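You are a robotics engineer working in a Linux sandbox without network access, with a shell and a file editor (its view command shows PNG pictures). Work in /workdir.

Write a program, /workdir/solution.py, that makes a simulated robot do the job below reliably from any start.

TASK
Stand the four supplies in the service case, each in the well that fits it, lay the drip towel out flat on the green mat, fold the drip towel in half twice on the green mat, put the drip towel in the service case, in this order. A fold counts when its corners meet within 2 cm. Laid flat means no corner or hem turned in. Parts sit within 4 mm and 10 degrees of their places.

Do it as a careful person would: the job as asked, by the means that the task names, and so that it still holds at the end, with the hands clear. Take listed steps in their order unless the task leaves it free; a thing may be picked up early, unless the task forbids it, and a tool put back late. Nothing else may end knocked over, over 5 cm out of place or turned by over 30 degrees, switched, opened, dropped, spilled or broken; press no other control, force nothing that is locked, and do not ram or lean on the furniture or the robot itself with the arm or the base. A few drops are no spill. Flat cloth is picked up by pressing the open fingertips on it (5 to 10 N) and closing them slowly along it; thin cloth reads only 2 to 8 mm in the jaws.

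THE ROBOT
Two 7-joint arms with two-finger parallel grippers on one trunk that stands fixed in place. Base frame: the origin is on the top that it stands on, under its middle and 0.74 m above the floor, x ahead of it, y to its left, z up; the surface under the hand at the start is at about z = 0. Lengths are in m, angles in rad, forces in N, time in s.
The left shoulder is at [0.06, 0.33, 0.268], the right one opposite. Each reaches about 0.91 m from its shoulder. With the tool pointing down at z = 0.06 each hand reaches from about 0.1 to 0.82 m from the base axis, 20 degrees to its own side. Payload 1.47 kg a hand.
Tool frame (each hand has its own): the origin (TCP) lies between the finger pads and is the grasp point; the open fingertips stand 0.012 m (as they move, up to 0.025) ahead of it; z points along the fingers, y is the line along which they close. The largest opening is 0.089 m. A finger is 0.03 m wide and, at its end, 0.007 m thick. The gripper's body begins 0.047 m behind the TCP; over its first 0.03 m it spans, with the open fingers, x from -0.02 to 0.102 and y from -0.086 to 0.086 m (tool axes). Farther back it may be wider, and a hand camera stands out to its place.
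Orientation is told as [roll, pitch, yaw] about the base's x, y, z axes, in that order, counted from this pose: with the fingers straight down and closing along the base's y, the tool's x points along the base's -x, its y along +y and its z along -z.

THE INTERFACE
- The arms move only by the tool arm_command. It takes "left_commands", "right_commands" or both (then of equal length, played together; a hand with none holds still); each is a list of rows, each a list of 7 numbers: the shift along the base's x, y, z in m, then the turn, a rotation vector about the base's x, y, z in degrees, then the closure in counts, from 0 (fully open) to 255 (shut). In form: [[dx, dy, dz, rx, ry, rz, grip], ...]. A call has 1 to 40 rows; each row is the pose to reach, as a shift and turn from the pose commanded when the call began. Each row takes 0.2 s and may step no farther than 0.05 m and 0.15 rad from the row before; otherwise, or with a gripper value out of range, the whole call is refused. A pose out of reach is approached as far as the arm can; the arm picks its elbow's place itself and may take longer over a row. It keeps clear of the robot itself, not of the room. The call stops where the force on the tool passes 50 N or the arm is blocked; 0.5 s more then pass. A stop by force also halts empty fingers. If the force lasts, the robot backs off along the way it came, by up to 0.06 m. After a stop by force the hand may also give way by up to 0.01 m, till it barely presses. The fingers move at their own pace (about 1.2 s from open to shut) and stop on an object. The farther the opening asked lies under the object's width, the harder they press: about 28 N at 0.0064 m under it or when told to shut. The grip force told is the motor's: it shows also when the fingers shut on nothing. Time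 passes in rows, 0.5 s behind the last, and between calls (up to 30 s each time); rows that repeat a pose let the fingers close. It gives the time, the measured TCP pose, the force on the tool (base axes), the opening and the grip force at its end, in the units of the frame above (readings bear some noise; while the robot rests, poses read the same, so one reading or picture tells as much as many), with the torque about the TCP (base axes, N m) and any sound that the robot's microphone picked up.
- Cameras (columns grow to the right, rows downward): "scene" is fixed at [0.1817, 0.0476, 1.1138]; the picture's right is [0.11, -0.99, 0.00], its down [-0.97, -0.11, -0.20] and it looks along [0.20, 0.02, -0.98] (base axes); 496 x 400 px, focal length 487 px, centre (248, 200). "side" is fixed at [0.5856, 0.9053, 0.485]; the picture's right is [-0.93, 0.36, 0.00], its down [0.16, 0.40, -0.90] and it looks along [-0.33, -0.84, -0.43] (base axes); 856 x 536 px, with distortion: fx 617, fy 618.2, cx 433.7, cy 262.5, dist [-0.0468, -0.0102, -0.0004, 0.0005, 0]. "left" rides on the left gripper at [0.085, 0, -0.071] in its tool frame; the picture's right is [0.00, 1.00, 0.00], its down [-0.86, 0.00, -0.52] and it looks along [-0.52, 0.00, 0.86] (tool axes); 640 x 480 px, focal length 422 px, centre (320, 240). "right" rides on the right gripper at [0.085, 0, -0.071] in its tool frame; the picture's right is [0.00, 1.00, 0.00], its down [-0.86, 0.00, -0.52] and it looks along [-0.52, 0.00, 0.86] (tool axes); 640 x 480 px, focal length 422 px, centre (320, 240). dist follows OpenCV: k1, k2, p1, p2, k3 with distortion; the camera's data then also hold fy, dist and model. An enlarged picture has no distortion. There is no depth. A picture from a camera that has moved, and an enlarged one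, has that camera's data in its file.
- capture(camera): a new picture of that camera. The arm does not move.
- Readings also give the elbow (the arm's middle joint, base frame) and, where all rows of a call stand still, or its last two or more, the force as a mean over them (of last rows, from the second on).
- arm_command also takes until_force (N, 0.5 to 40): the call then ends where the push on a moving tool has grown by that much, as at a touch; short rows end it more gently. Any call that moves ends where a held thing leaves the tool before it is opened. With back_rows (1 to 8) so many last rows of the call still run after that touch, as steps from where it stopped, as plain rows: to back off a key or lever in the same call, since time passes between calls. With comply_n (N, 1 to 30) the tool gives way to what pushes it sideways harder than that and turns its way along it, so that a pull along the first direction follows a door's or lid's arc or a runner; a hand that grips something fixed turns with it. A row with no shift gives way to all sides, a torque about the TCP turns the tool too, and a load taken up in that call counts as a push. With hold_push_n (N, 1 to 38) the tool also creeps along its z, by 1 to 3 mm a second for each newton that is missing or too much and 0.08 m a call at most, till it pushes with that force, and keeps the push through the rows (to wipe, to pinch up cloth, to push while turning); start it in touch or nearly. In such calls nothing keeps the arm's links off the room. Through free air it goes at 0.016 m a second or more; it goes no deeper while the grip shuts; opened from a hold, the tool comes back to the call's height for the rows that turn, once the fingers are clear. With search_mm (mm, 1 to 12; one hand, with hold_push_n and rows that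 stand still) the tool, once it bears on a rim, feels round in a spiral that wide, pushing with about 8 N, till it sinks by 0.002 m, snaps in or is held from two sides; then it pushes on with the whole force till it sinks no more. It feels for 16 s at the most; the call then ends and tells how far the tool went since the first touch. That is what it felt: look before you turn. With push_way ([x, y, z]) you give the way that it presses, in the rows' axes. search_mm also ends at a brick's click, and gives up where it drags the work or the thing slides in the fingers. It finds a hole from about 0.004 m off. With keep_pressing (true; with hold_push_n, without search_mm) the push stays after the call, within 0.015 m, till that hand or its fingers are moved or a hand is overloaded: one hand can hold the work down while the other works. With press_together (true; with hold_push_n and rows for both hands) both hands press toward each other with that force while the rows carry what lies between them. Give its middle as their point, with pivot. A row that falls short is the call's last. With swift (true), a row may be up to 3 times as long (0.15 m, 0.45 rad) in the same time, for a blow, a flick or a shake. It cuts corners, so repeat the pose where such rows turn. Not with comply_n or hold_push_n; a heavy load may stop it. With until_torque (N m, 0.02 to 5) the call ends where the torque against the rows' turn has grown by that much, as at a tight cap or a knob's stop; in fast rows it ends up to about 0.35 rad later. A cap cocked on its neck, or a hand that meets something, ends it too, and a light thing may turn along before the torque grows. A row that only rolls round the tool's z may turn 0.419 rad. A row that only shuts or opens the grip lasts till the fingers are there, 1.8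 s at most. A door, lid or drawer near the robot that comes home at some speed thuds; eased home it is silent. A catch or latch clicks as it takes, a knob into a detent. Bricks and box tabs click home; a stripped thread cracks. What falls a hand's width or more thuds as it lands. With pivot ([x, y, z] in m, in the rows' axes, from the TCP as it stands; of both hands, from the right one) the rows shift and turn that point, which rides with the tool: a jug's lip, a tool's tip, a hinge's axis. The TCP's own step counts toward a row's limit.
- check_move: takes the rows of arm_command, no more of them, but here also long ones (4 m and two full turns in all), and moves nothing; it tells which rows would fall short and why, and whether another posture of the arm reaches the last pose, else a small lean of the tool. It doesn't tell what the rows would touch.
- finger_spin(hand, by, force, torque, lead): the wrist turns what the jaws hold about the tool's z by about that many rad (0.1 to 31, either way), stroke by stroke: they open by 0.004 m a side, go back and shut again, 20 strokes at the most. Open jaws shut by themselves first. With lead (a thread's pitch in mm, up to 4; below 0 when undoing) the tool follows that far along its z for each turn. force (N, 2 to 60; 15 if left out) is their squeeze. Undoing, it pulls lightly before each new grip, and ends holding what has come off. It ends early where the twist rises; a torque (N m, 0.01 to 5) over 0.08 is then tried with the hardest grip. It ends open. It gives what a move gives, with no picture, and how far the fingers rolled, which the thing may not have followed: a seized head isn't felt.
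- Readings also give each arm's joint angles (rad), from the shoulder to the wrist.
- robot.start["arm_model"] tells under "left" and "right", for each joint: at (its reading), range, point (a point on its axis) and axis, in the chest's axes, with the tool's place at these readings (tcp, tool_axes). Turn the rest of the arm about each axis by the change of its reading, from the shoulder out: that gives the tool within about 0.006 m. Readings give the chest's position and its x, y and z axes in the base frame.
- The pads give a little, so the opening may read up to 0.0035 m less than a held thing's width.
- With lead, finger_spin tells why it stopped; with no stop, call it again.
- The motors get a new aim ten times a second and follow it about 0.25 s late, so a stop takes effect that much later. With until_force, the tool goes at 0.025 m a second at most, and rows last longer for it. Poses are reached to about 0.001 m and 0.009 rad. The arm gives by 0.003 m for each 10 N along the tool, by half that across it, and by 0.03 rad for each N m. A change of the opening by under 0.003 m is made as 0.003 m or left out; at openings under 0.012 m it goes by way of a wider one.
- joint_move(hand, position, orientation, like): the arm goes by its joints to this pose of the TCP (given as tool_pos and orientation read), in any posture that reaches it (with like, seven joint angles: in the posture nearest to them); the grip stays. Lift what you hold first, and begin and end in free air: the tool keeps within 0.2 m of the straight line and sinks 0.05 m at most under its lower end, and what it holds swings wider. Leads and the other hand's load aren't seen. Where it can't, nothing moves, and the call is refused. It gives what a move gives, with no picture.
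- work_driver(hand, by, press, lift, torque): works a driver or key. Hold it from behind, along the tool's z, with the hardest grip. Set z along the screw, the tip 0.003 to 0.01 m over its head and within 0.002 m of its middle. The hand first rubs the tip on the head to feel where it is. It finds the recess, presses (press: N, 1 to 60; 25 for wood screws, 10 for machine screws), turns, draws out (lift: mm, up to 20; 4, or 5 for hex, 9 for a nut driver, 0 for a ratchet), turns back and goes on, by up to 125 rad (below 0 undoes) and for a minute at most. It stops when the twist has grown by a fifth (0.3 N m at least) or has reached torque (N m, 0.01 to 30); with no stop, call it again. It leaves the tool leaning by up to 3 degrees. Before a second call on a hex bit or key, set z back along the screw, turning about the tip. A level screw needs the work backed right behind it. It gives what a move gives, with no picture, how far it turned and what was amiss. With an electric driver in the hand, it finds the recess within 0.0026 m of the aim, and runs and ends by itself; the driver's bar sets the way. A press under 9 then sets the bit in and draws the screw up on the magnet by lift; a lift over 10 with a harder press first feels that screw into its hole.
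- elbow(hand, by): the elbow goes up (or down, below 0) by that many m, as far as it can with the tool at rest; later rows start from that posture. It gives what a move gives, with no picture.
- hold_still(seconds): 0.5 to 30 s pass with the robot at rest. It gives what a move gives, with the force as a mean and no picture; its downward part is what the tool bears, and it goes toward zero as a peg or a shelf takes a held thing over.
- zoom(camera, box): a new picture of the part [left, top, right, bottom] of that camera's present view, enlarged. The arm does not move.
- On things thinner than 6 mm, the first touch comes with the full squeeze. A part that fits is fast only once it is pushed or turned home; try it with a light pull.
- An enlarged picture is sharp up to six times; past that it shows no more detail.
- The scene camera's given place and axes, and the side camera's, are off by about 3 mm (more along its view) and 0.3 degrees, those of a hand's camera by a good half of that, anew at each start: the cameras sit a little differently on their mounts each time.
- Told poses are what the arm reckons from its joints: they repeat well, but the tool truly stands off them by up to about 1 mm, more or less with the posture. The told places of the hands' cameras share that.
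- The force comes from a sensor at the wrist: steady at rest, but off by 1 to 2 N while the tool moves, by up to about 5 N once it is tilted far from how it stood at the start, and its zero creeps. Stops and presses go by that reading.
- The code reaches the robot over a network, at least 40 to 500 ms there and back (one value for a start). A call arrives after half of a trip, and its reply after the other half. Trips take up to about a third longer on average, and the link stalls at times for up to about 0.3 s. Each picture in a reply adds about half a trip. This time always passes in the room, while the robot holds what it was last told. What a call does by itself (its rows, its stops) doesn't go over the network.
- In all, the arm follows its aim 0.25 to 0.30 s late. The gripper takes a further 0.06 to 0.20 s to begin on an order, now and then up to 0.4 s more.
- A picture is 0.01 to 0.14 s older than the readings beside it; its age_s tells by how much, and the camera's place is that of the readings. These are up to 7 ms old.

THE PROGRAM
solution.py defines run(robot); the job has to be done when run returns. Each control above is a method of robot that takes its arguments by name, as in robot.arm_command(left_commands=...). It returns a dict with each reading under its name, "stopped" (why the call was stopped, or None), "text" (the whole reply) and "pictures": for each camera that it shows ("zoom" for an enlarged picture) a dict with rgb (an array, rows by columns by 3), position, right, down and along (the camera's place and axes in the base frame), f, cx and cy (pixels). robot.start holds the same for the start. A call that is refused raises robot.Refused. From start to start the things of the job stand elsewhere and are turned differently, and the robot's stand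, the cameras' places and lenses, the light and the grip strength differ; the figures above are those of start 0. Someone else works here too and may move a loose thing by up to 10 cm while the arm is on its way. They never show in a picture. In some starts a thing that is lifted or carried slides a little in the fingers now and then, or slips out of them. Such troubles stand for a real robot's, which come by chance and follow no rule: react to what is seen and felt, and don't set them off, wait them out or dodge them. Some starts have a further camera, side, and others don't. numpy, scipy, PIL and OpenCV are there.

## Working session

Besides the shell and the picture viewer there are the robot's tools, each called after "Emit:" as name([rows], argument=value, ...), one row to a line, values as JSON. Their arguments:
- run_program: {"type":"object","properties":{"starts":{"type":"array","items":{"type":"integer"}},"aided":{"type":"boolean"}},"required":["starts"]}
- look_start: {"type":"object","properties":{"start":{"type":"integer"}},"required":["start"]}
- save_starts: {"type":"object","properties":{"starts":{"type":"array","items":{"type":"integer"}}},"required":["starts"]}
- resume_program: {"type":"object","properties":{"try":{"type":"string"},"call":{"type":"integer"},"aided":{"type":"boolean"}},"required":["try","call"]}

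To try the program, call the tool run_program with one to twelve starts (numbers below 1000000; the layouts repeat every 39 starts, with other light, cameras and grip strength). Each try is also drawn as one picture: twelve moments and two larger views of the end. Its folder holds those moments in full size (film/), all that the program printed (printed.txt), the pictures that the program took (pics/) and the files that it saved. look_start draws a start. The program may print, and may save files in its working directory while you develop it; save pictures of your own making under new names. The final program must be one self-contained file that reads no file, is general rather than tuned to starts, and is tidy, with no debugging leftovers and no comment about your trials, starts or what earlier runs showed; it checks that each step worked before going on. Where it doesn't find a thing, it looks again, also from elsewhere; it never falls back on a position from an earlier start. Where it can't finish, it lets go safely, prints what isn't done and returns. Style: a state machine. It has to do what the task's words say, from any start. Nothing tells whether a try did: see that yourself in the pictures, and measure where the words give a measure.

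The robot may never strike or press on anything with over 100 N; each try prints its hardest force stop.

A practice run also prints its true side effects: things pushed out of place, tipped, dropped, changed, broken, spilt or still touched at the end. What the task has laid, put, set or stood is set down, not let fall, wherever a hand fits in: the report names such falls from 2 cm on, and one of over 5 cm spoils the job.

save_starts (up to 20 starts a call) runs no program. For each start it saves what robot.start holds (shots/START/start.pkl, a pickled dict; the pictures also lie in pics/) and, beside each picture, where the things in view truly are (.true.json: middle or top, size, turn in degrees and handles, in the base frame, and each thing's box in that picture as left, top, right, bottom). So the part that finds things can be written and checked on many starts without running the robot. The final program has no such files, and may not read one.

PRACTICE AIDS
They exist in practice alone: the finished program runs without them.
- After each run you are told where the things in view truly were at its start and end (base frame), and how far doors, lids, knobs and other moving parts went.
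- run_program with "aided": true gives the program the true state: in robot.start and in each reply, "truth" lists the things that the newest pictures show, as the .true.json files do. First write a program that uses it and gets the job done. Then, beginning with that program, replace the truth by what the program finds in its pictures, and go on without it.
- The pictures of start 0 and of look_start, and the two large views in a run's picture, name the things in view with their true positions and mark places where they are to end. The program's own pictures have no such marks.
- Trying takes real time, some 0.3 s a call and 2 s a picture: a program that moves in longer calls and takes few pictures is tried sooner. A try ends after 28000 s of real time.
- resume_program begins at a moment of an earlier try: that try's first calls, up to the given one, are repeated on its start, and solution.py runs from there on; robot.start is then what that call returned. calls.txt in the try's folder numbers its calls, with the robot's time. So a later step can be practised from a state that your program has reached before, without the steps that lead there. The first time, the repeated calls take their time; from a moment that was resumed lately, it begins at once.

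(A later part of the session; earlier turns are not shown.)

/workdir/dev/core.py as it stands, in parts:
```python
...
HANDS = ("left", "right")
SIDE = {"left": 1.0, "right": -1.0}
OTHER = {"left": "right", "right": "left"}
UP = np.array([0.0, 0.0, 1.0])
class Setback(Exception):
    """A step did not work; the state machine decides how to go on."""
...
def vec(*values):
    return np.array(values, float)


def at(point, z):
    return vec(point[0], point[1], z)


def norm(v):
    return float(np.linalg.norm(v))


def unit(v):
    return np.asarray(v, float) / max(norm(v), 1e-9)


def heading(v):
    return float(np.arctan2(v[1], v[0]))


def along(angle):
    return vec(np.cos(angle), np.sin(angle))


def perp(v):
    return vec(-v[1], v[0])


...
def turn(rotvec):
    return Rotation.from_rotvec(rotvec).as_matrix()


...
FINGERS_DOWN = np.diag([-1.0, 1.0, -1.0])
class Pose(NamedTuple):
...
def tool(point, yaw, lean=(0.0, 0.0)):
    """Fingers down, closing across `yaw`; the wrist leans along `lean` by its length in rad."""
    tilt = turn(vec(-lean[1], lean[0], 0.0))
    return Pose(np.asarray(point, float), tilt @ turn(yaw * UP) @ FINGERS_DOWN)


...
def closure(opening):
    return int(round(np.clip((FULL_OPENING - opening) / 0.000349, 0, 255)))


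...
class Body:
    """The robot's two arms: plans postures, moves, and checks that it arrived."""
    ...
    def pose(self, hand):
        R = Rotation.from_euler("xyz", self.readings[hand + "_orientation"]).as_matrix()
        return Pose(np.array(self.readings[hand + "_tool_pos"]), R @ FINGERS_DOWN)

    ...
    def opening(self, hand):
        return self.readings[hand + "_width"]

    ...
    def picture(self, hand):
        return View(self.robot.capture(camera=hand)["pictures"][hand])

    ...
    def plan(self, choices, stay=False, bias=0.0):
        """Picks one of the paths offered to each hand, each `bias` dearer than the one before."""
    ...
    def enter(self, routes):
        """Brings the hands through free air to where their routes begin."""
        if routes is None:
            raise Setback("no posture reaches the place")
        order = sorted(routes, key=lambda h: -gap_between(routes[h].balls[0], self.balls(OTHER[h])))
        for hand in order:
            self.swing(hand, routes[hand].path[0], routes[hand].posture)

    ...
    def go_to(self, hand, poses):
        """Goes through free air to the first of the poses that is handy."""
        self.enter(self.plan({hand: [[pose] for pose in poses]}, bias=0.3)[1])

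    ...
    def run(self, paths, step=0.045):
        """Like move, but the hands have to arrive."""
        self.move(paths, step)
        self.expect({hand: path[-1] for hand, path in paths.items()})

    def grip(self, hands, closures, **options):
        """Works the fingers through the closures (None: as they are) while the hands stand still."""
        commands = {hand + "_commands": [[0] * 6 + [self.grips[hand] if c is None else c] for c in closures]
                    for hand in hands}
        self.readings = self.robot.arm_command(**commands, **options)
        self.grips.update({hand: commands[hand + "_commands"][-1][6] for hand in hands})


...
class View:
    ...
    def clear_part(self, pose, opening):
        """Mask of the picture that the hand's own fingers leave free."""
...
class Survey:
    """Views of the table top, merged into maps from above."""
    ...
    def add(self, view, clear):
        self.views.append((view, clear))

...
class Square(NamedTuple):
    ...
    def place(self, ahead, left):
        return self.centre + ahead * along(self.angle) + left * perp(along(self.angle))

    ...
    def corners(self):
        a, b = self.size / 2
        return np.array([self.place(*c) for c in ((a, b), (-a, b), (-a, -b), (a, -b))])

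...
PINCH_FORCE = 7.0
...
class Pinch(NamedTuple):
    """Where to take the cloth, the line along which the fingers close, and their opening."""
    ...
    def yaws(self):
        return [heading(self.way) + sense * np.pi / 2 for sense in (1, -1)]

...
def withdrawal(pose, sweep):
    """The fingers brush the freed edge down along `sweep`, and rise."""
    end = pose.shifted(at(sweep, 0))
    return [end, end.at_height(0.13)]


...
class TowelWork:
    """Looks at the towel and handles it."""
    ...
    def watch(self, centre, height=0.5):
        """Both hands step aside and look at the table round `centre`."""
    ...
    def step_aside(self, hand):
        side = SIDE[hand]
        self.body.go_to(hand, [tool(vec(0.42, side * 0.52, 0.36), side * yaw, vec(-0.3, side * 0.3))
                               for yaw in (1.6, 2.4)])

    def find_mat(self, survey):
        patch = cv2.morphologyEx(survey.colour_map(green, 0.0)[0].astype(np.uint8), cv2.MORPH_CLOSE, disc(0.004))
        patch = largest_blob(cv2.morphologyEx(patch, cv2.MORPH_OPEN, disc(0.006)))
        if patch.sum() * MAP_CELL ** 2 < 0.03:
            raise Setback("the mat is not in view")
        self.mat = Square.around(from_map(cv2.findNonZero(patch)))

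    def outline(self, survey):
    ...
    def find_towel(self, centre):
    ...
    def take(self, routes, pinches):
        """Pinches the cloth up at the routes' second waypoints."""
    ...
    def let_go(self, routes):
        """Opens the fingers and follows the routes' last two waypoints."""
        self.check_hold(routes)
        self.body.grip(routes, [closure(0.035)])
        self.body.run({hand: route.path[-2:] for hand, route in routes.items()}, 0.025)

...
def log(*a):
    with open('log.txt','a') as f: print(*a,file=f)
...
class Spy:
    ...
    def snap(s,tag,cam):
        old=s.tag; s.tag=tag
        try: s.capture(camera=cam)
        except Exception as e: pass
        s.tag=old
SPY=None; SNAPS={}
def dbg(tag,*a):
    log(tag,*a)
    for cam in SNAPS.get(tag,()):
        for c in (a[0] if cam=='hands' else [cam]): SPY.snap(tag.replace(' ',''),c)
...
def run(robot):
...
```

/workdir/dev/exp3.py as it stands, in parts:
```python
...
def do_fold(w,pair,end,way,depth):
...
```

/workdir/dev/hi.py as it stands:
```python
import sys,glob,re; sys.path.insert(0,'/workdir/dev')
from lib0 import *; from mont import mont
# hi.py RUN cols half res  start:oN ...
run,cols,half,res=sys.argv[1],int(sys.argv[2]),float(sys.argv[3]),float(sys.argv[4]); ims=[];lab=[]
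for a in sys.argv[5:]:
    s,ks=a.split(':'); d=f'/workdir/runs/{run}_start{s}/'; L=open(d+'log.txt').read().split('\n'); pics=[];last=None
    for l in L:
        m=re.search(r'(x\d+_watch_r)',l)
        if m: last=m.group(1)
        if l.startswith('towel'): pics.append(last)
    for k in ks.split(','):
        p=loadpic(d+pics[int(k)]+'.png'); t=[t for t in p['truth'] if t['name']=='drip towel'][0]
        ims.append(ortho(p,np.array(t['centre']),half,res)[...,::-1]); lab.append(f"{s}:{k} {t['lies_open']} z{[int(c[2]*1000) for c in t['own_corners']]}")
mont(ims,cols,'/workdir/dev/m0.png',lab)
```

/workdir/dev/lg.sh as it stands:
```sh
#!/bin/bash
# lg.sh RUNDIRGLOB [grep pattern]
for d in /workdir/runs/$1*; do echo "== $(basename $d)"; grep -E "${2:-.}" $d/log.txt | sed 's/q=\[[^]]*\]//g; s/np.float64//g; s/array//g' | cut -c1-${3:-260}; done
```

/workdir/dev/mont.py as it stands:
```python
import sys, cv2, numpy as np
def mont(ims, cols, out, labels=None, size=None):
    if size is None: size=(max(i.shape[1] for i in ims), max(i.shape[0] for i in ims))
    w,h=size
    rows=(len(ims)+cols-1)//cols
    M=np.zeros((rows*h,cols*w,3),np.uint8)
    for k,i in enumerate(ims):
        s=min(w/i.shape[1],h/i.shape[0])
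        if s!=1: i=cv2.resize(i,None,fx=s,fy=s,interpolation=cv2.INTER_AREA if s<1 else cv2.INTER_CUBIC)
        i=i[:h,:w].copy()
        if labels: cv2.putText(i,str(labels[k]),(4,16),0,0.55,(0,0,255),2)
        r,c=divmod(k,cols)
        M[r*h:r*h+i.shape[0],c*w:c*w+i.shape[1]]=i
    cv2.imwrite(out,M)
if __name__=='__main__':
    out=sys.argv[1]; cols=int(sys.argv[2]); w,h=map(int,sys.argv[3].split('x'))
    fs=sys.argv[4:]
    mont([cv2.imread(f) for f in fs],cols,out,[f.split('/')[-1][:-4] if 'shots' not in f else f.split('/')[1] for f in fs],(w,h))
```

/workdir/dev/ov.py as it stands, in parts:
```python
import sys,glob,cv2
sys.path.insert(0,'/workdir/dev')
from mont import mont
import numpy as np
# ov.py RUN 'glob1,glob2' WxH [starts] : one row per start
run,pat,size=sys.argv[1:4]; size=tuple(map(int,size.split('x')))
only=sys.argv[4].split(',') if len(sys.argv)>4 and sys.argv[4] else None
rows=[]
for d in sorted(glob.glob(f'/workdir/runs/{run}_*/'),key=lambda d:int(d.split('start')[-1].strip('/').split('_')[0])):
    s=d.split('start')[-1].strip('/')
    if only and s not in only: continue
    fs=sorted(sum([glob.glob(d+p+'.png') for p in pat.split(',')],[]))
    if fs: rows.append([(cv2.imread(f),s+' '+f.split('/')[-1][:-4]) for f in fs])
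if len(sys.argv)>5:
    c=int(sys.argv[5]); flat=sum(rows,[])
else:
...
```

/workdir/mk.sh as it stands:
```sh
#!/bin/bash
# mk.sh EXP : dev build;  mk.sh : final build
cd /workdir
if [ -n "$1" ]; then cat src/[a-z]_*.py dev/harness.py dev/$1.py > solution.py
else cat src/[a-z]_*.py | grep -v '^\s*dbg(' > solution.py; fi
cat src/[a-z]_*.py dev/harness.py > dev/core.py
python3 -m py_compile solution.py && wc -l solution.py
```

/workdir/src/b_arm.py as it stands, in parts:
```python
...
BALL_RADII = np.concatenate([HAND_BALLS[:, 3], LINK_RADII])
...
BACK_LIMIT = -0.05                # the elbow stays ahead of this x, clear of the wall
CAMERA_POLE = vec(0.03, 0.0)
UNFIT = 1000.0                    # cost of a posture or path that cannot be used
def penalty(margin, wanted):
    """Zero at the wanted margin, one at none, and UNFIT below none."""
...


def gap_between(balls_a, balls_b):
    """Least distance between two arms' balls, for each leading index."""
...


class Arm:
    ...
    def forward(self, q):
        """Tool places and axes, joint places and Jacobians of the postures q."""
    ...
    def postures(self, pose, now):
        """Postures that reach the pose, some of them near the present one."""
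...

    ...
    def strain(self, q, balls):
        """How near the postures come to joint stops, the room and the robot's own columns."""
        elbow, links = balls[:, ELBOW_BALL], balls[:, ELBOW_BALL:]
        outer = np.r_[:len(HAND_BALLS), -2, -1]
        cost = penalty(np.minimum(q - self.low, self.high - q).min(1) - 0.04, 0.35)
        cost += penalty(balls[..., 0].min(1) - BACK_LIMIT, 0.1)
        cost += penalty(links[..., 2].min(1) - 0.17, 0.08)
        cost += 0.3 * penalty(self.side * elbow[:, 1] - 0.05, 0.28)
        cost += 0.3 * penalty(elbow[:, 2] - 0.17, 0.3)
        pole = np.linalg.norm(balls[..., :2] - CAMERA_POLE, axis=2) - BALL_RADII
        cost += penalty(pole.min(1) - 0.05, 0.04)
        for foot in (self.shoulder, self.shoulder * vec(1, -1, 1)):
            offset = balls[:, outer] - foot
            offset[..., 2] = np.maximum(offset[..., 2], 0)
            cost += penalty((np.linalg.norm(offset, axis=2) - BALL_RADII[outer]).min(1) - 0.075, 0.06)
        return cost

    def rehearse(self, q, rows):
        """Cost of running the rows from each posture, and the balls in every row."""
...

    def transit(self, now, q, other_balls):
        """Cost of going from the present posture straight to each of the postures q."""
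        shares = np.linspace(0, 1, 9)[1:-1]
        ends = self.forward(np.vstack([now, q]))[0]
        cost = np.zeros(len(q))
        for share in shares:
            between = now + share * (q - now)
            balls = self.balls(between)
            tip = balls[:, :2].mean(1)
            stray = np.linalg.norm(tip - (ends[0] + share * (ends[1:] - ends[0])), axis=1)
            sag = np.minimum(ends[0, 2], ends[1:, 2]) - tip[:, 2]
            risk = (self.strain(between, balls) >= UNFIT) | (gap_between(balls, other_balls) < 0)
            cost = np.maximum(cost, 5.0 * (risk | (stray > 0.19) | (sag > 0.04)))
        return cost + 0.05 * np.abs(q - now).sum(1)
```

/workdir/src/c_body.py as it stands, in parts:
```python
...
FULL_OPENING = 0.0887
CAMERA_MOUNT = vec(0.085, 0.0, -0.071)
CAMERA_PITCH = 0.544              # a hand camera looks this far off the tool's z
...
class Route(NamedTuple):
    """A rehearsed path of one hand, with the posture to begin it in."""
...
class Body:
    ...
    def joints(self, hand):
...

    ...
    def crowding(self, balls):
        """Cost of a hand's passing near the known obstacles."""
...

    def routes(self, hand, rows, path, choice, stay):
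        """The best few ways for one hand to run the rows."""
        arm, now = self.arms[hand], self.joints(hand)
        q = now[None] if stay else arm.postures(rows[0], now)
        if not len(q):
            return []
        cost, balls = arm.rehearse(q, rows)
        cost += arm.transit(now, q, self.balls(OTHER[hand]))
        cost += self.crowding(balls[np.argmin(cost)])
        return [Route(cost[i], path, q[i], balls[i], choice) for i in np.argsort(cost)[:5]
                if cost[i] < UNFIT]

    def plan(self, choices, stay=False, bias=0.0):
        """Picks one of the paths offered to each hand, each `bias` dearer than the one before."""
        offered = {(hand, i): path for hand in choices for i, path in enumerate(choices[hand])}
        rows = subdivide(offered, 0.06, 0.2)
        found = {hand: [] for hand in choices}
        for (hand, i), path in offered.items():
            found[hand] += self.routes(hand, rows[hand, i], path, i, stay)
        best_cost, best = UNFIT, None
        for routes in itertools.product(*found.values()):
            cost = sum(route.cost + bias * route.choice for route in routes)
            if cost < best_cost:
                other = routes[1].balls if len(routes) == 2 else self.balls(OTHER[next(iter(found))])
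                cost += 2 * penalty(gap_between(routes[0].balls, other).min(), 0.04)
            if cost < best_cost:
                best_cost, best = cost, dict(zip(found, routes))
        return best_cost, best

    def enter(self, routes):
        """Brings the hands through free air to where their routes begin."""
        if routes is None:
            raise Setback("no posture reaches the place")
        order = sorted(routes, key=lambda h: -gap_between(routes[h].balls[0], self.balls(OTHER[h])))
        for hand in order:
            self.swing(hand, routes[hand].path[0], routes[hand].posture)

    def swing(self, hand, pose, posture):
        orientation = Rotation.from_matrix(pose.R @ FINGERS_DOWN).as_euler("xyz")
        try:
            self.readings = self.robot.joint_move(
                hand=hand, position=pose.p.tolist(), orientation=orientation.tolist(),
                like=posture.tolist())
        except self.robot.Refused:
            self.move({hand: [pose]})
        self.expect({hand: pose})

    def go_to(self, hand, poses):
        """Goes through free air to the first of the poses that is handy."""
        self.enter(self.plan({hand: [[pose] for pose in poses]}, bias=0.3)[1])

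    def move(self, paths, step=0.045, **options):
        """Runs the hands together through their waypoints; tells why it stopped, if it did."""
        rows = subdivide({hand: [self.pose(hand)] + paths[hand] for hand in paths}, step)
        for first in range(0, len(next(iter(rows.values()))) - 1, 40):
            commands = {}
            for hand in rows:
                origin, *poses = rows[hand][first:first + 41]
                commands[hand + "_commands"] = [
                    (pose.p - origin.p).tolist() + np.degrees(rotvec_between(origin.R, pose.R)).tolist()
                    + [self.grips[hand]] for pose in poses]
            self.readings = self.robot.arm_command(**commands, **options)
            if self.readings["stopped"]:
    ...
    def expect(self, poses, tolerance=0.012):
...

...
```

View /workdir/dev/m0.png

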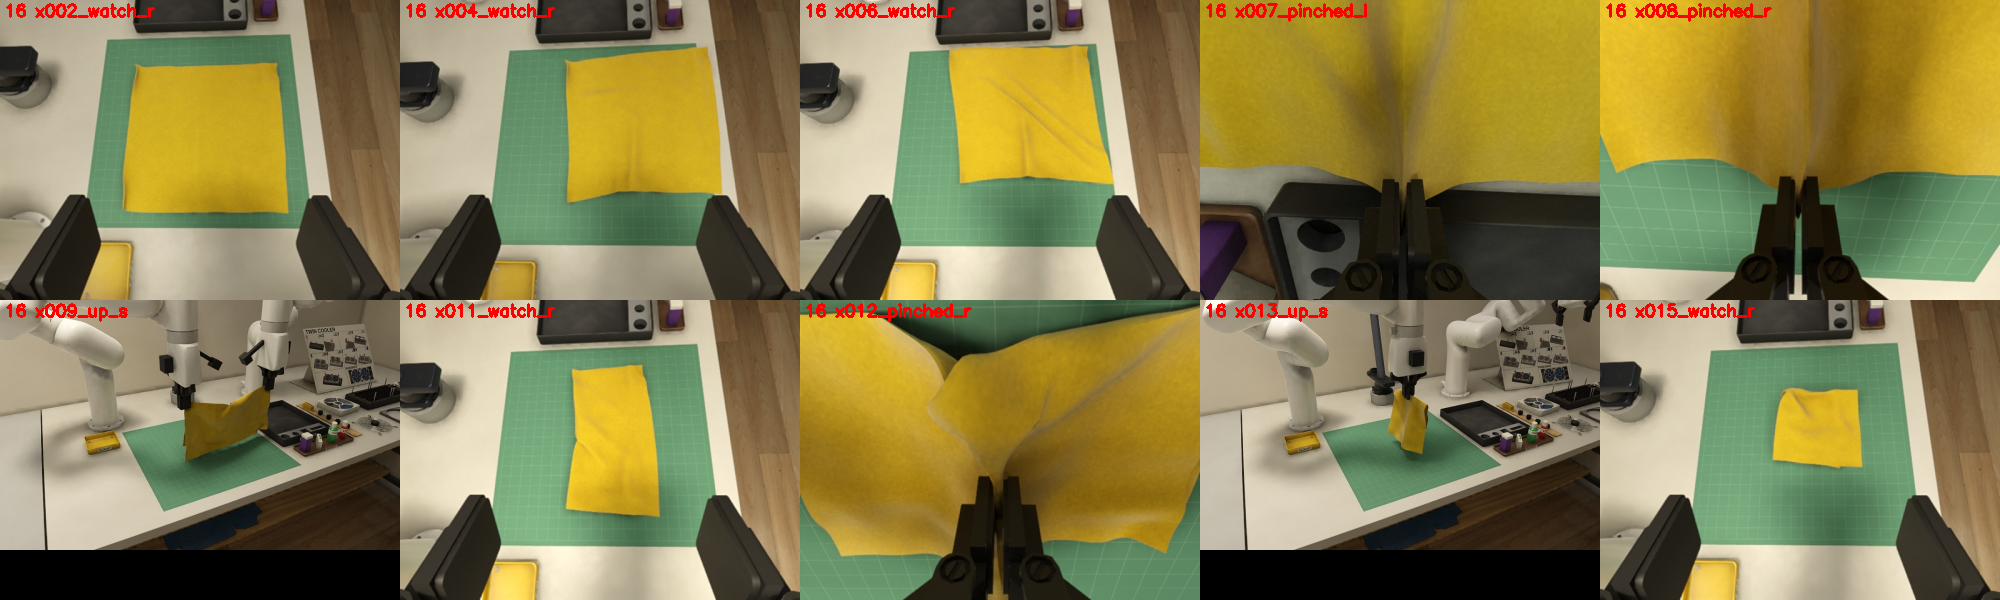

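```bash
cd /workdir && sed -n '47,52p;66,72p' runs/010_start16/calls.txt | tr '\n' ';'; cat > dev/exp8.py <<'E'
exec(open('/workdir/dev/lib7.py').read())
def two_fold(w,pinches,end,way,depth,lean,F=7,extra=0.05,slack=0.004,pre=None,step=0.03):
    b=w.body
    line = pinches["left"].point - pinches["right"].point
    centre = (pinches["left"].point + pinches["right"].point) / 2
    far = end - (depth+extra)*way; top = depth + 0.045
    ch={}
    for h,pn in pinches.items():
        o=SIDE[h]*unit(line); ch[h]=[]
        yaw=heading(-o)
        path=[tool(at(pn.point,z),yaw,lean*o) for z in (0.12,0.034)]+[tool(at(pn.point-slack/2*o,0.07),yaw,lean*o)]
        path+=[tool(at(m+o*(norm(line)-slack)/2,z),yaw,lean*o) for m,z in ((centre,top),(far,top),(far+0.6*(end-far),0.07),(end,0.037))]
        ch[h].append(path+withdrawal(path[-1],vec(0,0)))
        ch[h].append([Pose(p.p,p.R@turn(np.pi*UP)) for p in ch[h][0]])
    c,r=b.plan(ch); log('plan',c,r and [x.choice for x in r.values()])
    global PINCH_FORCE; PINCH_FORCE=F
    w.take(r,pinches)
    b.run({h:r[h].path[3:4] for h in HANDS},step); SPY.snap('up','side'); corners('up')
    b.run({h:r[h].path[4:7] for h in HANDS},0.03); w.let_go(r)
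def press(w,h,pts,yaw,F=10,op=0.0):
    b=w.body; b.go_to(h,[tool(at(pts[0],0.1),yaw),tool(at(pts[0],0.1),yaw+np.pi)]); R=b.pose(h).R; b.grip([h],[closure(op)])
    for p in pts:
        b.run({h:[Pose(at(p,0.05),R),Pose(at(p,0.033),R)]}); b.grip([h],[None]*5,hold_push_n=F); b.run({h:[Pose(at(p,0.05),R)]})
    b.run({h:[Pose(at(p,0.13),R)]})
def experiment(spy,S):
    b=Body(spy); w=TowelWork(b); spy.tag='watch'; SNAPS['pinched']=['hands']
    sv=Survey()
    for h in HANDS:
        v=b.picture(h); sv.add(v,v.clear_part(b.pose(h),b.opening(h)))
    w.find_mat(sv); o=w.outline(sv)[0]; corners('fold1'); bx=o.box; ay=perp(along(bx.angle))
    exec(open('/workdir/dev/variant.py').read())
    o=w.find_towel(w.mat.centre); corners('fold2')
E
cat > dev/variant.py <<'E'
press(w,'left',[bx.place(-bx.size[0]/2+0.008,y) for y in (-0.03,0,0.03)],np.pi/2)
w.step_aside('left')
two_fold(w,{'left':Pinch(bx.place(-bx.size[0]/2+0.024,0),ay,0.06),'right':Pinch(bx.place(bx.size[0]/2-0.016,0),ay,0.06)},w.mat.place(0.03,0.08),vec(0,1),0.155,0.25)
E
./mk.sh exp8
```

```text
47 100.9 s joint_move;48 102.6 s arm_command;49 103.8 s joint_move;50 104.9 s joint_move;51 105.0 s capture;52 105.3 s capture;66 132.2 s joint_move;67 133.8 s arm_command;68 133.9 s capture;69 134.1 s capture;70 137.5 s joint_move;71 141.8 s joint_move;72 143.3 s arm_command;927 solution.py
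```

Emit:
resume_program(try="010_start16", call=67, aided=true)

```text
start 16: the program ran to its end; ended at 186 s after 32 calls; force stops 0; side effects: none; picture: runs/015_start16/film.png
truly, at the start (base frame, m): service case middle [0.355, 0.24, 0.015], turned 90.0 degrees; inhibitor bottle middle [0.527, 0.298, 0.04], turned 90.0 degrees; dye dropper middle [0.527, 0.35, 0.036], turned 90.0 degrees; test strip tub middle [0.528, 0.185, 0.032], turned 90.0 degrees; power bridge middle [0.528, 0.242, 0.024], turned 140.0 degrees; drip towel middle [0.427, -0.384, 0.018], its own corners [[0.483, -0.433, 0.003], [0.479, -0.313, 0.001], [0.444, -0.293, 0.001], [0.278, -0.435, 0.001]], 27% lying open; green mat top [0.37, -0.085, 0.0], turned -90.0 degrees; service case top [0.331, 0.24, 0.004], turned 90.0 degrees; brown supply tray middle [0.528, 0.27, 0.005], turned 90.0 degrees; fan nut middle [0.446, 0.42, 0.012], turned -90.0 degrees; fan nut middle [0.488, 0.42, 0.012], turned -90.0 degrees; fan nut middle [0.404, 0.42, 0.012], turned -90.0 degrees; fan nut middle [0.362, 0.42, 0.012], turned -90.0 degrees; fan hub middle [0.298, 0.42, 0.014], turned 90.0 degrees; radiator fan middle [0.345, 0.535, 0.013], turned 94.0 degrees; finger guard middle [0.51, 0.545, 0.008], turned 95.0 degrees
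truly, at the end (base frame, m): service case middle [0.355, 0.24, 0.015], turned 90.0 degrees; inhibitor bottle middle [0.527, 0.298, 0.04], turned 90.0 degrees; dye dropper middle [0.527, 0.35, 0.036], turned 90.0 degrees; test strip tub middle [0.528, 0.185, 0.032], turned 90.0 degrees; power bridge middle [0.528, 0.242, 0.024], turned 140.0 degrees; drip towel middle [0.393, -0.049, 0.009], its own corners [[0.472, -0.135, 0.001], [0.45, -0.116, 0.001], [0.447, -0.124, 0.001], [0.431, -0.059, 0.001]], 25% lying open; green mat top [0.37, -0.085, 0.0], turned -90.0 degrees; service case top [0.331, 0.24, 0.004], turned 90.0 degrees; brown supply tray middle [0.528, 0.27, 0.005], turned 90.0 degrees
```

```bash
cd /workdir && dev/lg.sh 015 '^[a-z]|arm_c6.*hold_push|Error|STOP|SETB|Setb' 230 | grep -v '^tray\|^pinched\|^up {'; python3 dev/ov.py 015 'x*pinched*,x*up*,x*rel*,x*watch_r' 400x300 16 5
```

```text
== 015_start16
fold1 0.52 top 0.023 [[0.46, -0.246, 0.001], [0.443, -0.227, 0.001], [0.452, 0.073, 0.001], [0.456, 0.06, 0.023]] d [0.025, 0.3, 0.014, 0.306, 0.319, 0.287]
plan 6.137363276797427 [0, 0]
  #19 [166.4/75] arm_c6 {'hold_push_n': 7} | l [ 0.331 -0.088  0.03 ] [-0.01 -0.25  0.  ] F=[1.4 0.6 7.5] w=0.0044 g=28.1  | r [ 0.446 -0.086  0.031] [ 0.   -0.25  3.14] F=[-0.8 -0.4  7.9] w=0.0104 g=26.0   ['hardest press of base
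up 0.09 top 0.198 [[0.465, -0.107, 0.047], [0.442, -0.092, 0.05], [0.445, -0.091, 0.042], [0.452, -0.064, 0.061]] d [0.027, 0.003, 0.028, 0.045, 0.026, 0.03]
fold2 0.25 top 0.046 [[0.472, -0.135, 0.001], [0.45, -0.116, 0.001], [0.447, -0.124, 0.001], [0.431, -0.059, 0.001]] d [0.029, 0.009, 0.067, 0.086, 0.027, 0.06]
5 5
```

View /workdir/dev/m0.png

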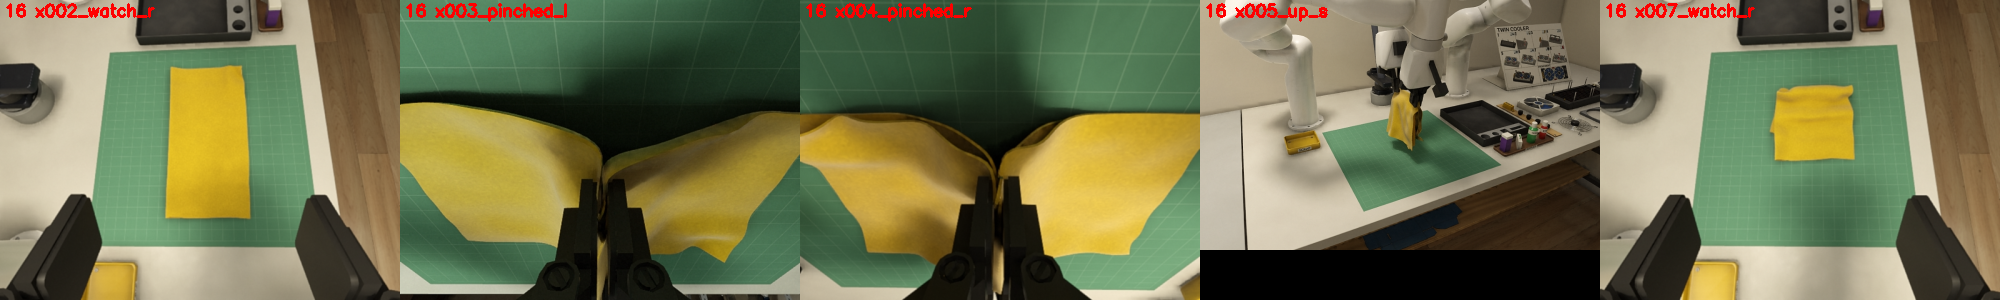

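```bash
cd /workdir && cat > dev/exp9.py <<'E'
exec(open('/workdir/dev/exp8.py').read())
def dab(w,tips,centre,F=5):
    b=w.body; best=None
    for hands in (HANDS,HANDS[::-1]):
        ch={}
        for h,tip in zip(hands,tips):
            out=unit(tip-centre); ch[h]=[[tool(at(tip+d*out,z),yaw) for d,z in ((-0.012,0.12),(-0.012,0.048),(-0.003,0.028),(-0.003,0.12))] for yaw in Pinch(tip,out).yaws()]
        c,r=b.plan(ch)
        if best is None or c<best[0]: best=(c,r)
    r=best[1]; b.enter(r); b.grip(HANDS,[closure(0.004)])
    b.run({h:r[h].path[1:2] for h in HANDS},0.03); b.run({h:r[h].path[2:3] for h in HANDS},0.006)
    b.grip(HANDS,[None]*5,hold_push_n=F); b.run({h:r[h].path[3:] for h in HANDS})
    for h in HANDS: SPY.snap('rel',h)
def experiment(spy,S):
    global HAS_SIDE
    HAS_SIDE=True
    b=Body(spy); w=TowelWork(b); spy.tag='watch'; SNAPS['pinched']=['hands']
    sv=w.watch(vec(0.38,-0.12)); w.find_mat(sv); o=w.outline(sv)[0]; corners('flat')
    tips=[o.points[np.argmin(np.linalg.norm(o.points-c,axis=1))] for c in o.box.corners()]; log(tips)
    dab(w,(tips[0],tips[3]),o.box.centre); dab(w,(tips[1],tips[2]),o.box.centre)
    o=w.find_towel(w.mat.centre); corners('dabbed')
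    bx=o.box; ax=along(bx.angle)
    pair=[Pinch(bx.place(0,s*(bx.size[1]/2-0.022)),ax,0.036) for s in (1,-1)]
    do_fold(w,pair,w.mat.place(-0.05,0),vec(-1,0),0.155)
    o=w.find_towel(w.mat.centre); corners('fold1')
    bx=o.box; ay=perp(along(bx.angle))
    two_fold(w,{'left':Pinch(bx.place(-bx.size[0]/2+0.024,0),ay,0.034),'right':Pinch(bx.place(bx.size[0]/2-0.018,0),ay,0.034)},w.mat.place(0.03,0.08),vec(0,1),0.155,0.22)
    o=w.find_towel(w.mat.centre); corners('fold2')
E
./mk.sh exp9
```

```text
923 solution.py
```

Emit:
resume_program(try="009_start16", call=48, aided=true)

```text
start 16: the program ran to its end; ended at 195 s after 61 calls; force stops 0; side effects: none; picture: runs/016_start16/film.png
truly, at the start (base frame, m): service case middle [0.355, 0.24, 0.015], turned 90.0 degrees; inhibitor bottle middle [0.527, 0.298, 0.04], turned 90.0 degrees; dye dropper middle [0.527, 0.35, 0.036], turned 90.0 degrees; test strip tub middle [0.528, 0.185, 0.032], turned 90.0 degrees; power bridge middle [0.528, 0.242, 0.024], turned 140.0 degrees; drip towel middle [0.427, -0.384, 0.018], its own corners [[0.483, -0.433, 0.003], [0.479, -0.313, 0.001], [0.444, -0.293, 0.001], [0.278, -0.435, 0.001]], 27% lying open; green mat top [0.37, -0.085, 0.0], turned -90.0 degrees; service case top [0.331, 0.24, 0.004], turned 90.0 degrees; brown supply tray middle [0.528, 0.27, 0.005], turned 90.0 degrees; fan nut middle [0.446, 0.42, 0.012], turned -90.0 degrees; fan nut middle [0.488, 0.42, 0.012], turned -90.0 degrees; fan nut middle [0.404, 0.42, 0.012], turned -90.0 degrees; fan nut middle [0.362, 0.42, 0.012], turned -90.0 degrees; fan hub middle [0.298, 0.42, 0.014], turned 90.0 degrees; radiator fan middle [0.345, 0.535, 0.013], turned 94.0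 degrees; finger guard middle [0.51, 0.545, 0.008], turned 95.0 degrees
truly, at the end (base frame, m): service case middle [0.355, 0.24, 0.015], turned 90.0 degrees; inhibitor bottle middle [0.527, 0.298, 0.04], turned 90.0 degrees; dye dropper middle [0.527, 0.35, 0.036], turned 90.0 degrees; test strip tub middle [0.528, 0.185, 0.032], turned 90.0 degrees; power bridge middle [0.528, 0.242, 0.024], turned 140.0 degrees; drip towel middle [0.391, -0.062, 0.006], its own corners [[0.471, -0.15, 0.001], [0.451, -0.134, 0.001], [0.446, -0.139, 0.001], [0.453, -0.122, 0.001]], 29% lying open; green mat top [0.37, -0.085, 0.0], turned -90.0 degrees; service case top [0.331, 0.24, 0.004], turned 90.0 degrees; brown supply tray middle [0.528, 0.27, 0.005], turned 90.0 degrees; fan nut middle [0.404, 0.42, 0.012], turned -90.0 degrees; fan nut middle [0.362, 0.42, 0.012], turned -90.0 degrees
```

```bash
cd /workdir && dev/lg.sh 016 '^[a-z]|hold_push|Error|STOP|SETB|Setb' 200 | grep -v '^tray\|^pinched\|^up {'; python3 dev/ov.py 016 'x*pinched*,x*up*,x*rel*,x*watch_r' 400x300 16 5
```

```text
== 016_start16
flat 0.98 top 0.018 [[0.538, -0.269, 0.001], [0.239, -0.261, 0.016], [0.236, 0.048, 0.013], [0.539, 0.038, 0.018]] d [0.299, 0.309, 0.303, 0.307, 0.438, 0.424]
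  #10 [116.7/24] arm_c5 {'hold_push_n': 5} | l [0.542 0.043 0.026] [0.   0.   2.36] F=[-0.4  0.3  5. ] w=0.0048 g=0.0  | r [ 0.533 -0.265  0.025] [ 0.    0.   -2.38] F=[-0.9  0.6  5.9] w=0.0036 g=0.1 
  #19 [128.6/46] arm_c5 {'hold_push_n': 5} | l [0.239 0.044 0.027] [-0.    0.    0.76] F=[-0.5 -0.1  2.9] w=0.0048 g=0.0  | r [ 0.237 -0.258  0.026] [ 0.   -0.   -0.79] F=[ 0.  -0.2  4.9] w=0.0036 g=0
dabbed 0.98 top 0.011 [[0.538, -0.269, 0.001], [0.231, -0.262, 0.011], [0.233, 0.049, 0.004], [0.542, 0.041, 0.011]] d [0.307, 0.311, 0.309, 0.31, 0.441, 0.434]
fold plan [(0.5362466011088609), 1000.0]
  #31 [145.9/78] arm_c6 {'hold_push_n': 7.0} | l [0.388 0.025 0.026] [-0.01 -0.    1.57] F=[-1.1  0.   9. ] w=0.0024 g=28.0  | r [ 0.386 -0.246  0.026] [-0.   -0.   -1.58] F=[-1.4  0.2  6.4] w=0.0024 
fold1 0.52 top 0.017 [[0.46, -0.247, 0.001], [0.443, -0.228, 0.001], [0.452, 0.072, 0.004], [0.46, 0.063, 0.017]] d [0.025, 0.3, 0.012, 0.31, 0.319, 0.291]
plan 6.826274418924535 [0, 0]
  #48 [175.9/155] arm_c6 {'hold_push_n': 7} | l [ 0.331 -0.089  0.03 ] [ 0.   -0.22 -0.  ] F=[-0.2 -0.4  7.1] w=0.0032 g=27.6  | r [ 0.444 -0.087  0.03 ] [ 0.   -0.22  3.13] F=[-0.4 -0.5  6.2] w=0.003
up 0.08 top 0.188 [[0.46, -0.105, 0.032], [0.438, -0.094, 0.036], [0.439, -0.092, 0.029], [0.442, -0.073, 0.038]] d [0.025, 0.002, 0.019, 0.037, 0.025, 0.021]
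fold2 0.29 top 0.029 [[0.471, -0.15, 0.001], [0.451, -0.134, 0.001], [0.446, -0.139, 0.001], [0.453, -0.122, 0.001]] d [0.026, 0.007, 0.018, 0.033, 0.027, 0.012]
14 5
```

View /workdir/dev/m0.png

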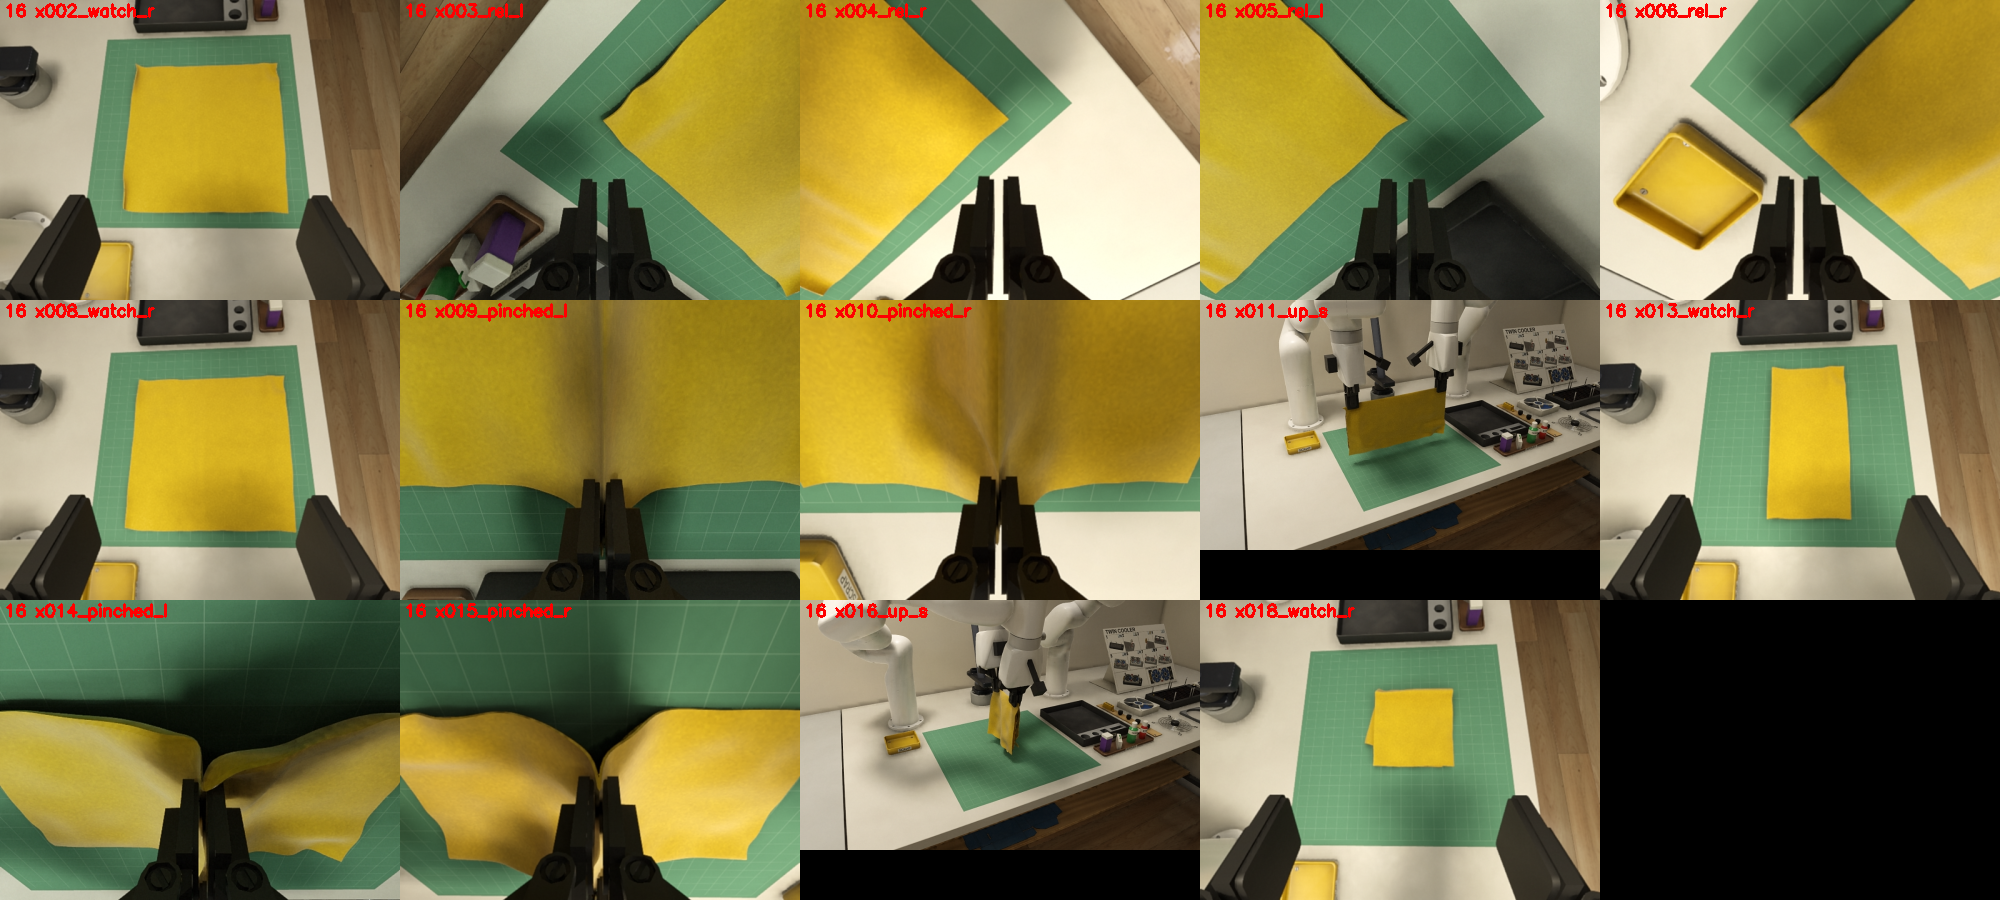

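```bash
cd /workdir
python3 - <<'E'
s=open('src/b_arm.py').read()
i=s.index('    def transit(')
s=s[:i]+'''    def transit(self, starts, ends, other_balls):
        """Cost of going by the joints from each start straight to its end."""
        starts, ends = np.broadcast_arrays(starts, ends)
        shares = np.linspace(0, 1, 13)[:, None, None]
        q = (starts + shares * (ends - starts)).reshape(-1, 7)
        balls = self.balls(q)
        strain = self.strain(q, balls)
        if other_balls is not None:
            strain += penalty(gap_between(balls, other_balls), 0.04)
        strain, balls = strain.reshape(len(shares), -1), balls.reshape(len(shares), len(ends), -1, 3)
        tip = balls[:, :, :2].mean(2)
        stray = np.linalg.norm(tip - (tip[0] + shares * (tip[-1] - tip[0])), axis=2).max(0)
        lowest = (balls[..., 2] - BALL_RADII).min(2)
        floor = np.minimum(np.minimum(lowest[0], lowest[-1]) - 0.01, 0.13)
        sag = np.minimum(tip[0, :, 2], tip[-1, :, 2]) - tip[..., 2].min(0)
        unsafe = (strain[1:-1] >= UNFIT).any(0) | (lowest < floor).any(0) | (stray > 0.18) | (sag > 0.04)
        return UNFIT * unsafe + 0.2 * strain[1:-1].max(0) + 0.05 * np.abs(ends - starts).sum(1)

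    def passage(self, start, end, other_balls):
        """Cost and postures of a safe way between two postures, by a detour if need be."""
        cost = self.transit(start[None], end[None], other_balls)[0]
        if cost < UNFIT:
            return cost, [end]
        random = np.random.default_rng(2)
        stops = start + random.uniform(0.2, 0.8, (1500, 1)) * (end - start)
        stops += random.normal(0, 1, stops.shape) * np.linspace(0.15, 0.9, len(stops))[:, None]
        balls = self.balls(stops)
        stops = stops[(self.strain(stops, balls) < 1) & (balls[..., 2].min(1) > 0.18)][:120]
        if not len(stops):
            return UNFIT, []
        costs = self.transit(start, stops, other_balls) + self.transit(stops, end, other_balls)
        return costs.min() + 0.5, [stops[np.argmin(costs)], end]


'''
s=s.replace('''        cost += penalty(balls[..., 0].min(1) - BACK_LIMIT, 0.1)
''','''        cost += penalty(ELBOW_LIMIT - q[:, 3], 0.3)
        cost += penalty(balls[..., 0].min(1) - BACK_LIMIT, 0.1)
''').replace('''CAMERA_POLE =''','''ELBOW_LIMIT = 2.85                # bent farther, the wrist meets the upper arm
CAMERA_POLE =''')
open('src/b_arm.py','w').write(s)

s=open('src/c_body.py').read()
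i=s.index('    def routes('); j=s.index('    def plan(')
s=s[:i]+'''    def routes(self, hand, rows, path, choice, stay):
        """The best few ways for one hand to run the rows."""
        arm, now = self.arms[hand], self.joints(hand)
        q = now[None] if stay else arm.postures(rows[0], now)
        q = q[arm.strain(q, arm.balls(q)) < UNFIT] if len(q) else q
        if not len(q):
            return []
        cost, balls = arm.rehearse(q, rows)
        cost += self.crowding(balls[np.argmin(cost)])
        if not stay:
            direct = arm.transit(now, q, None)
            cost += np.where(direct < UNFIT, direct, DETOUR + 0.15 * np.abs(q - now).sum(1))
        return [Route(cost[i], path, q[i], balls[i], choice) for i in np.argsort(cost)[:6]
                if cost[i] < UNFIT]

'''+s[j:]
i=s.index('    def enter('); j=s.index('    def go_to(')
s=s[:i]+'''    def enter(self, routes):
        """Brings the hands through free air to where their routes begin."""
        if routes is None:
            raise Setback("no posture reaches the place")
        plans = []
        for order in itertools.permutations(routes):
            places, total, legs = {hand: self.balls(hand) for hand in HANDS}, 0.0, []
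            for hand in order:
                cost, stops = self.arms[hand].passage(self.joints(hand), routes[hand].posture, places[OTHER[hand]])
                places[hand], total = routes[hand].balls[0], total + cost
                legs.append((hand, stops))
            plans.append((total, legs))
        total, legs = min(plans, key=lambda plan: plan[0])
        dbg('enter', round(total, 2), [(h, len(s)) for h, s in legs])
        if total >= UNFIT:
            raise Setback("no free way leads to the place")
        for hand, stops in legs:
            for stop in stops[:-1]:
                p, R, _, _ = self.arms[hand].forward(stop[None])
                self.swing(hand, Pose(p[0], R[0]), stop)
            self.swing(hand, routes[hand].path[0], stops[-1])

    def swing(self, hand, pose, posture):
        orientation = Rotation.from_matrix(pose.R @ FINGERS_DOWN).as_euler("xyz")
        try:
            self.readings = self.robot.joint_move(
                hand=hand, position=pose.p.tolist(), orientation=orientation.tolist(),
                like=posture.tolist())
        except self.robot.Refused as refusal:
            raise Setback(f"the {hand} arm cannot go there") from refusal
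        self.expect({hand: pose})

'''+s[j:]
s=s.replace('''CAMERA_MOUNT =''','''DETOUR = 1.5                      # cost of a posture that cannot be reached directly
CAMERA_MOUNT =''')
open('src/c_body.py','w').write(s)
E
grep -l REFUSED runs/0*/log.txt | head -20; grep -h REFUSED runs/0*/log.txt | cut -c1-220 | sed 's/#[0-9]*//' | sort | uniq -c | sort -rn | head; python3 dev/ov.py 009 'o0' 260x195 '' 6
```

```text
runs/008_start20/log.txt
runs/009_start20/log.txt
      2    joint_move REFUSED it found no way there; nothing moved
12 6
```

```bash
cd /workdir && python3 dev/hi.py 009 6 0.17 0.0011 0:0 1:0 2:0 3:0 5:0 20:0 0:1 1:1 2:1 3:1 5:1 20:1 
```

```text
(no output)
```

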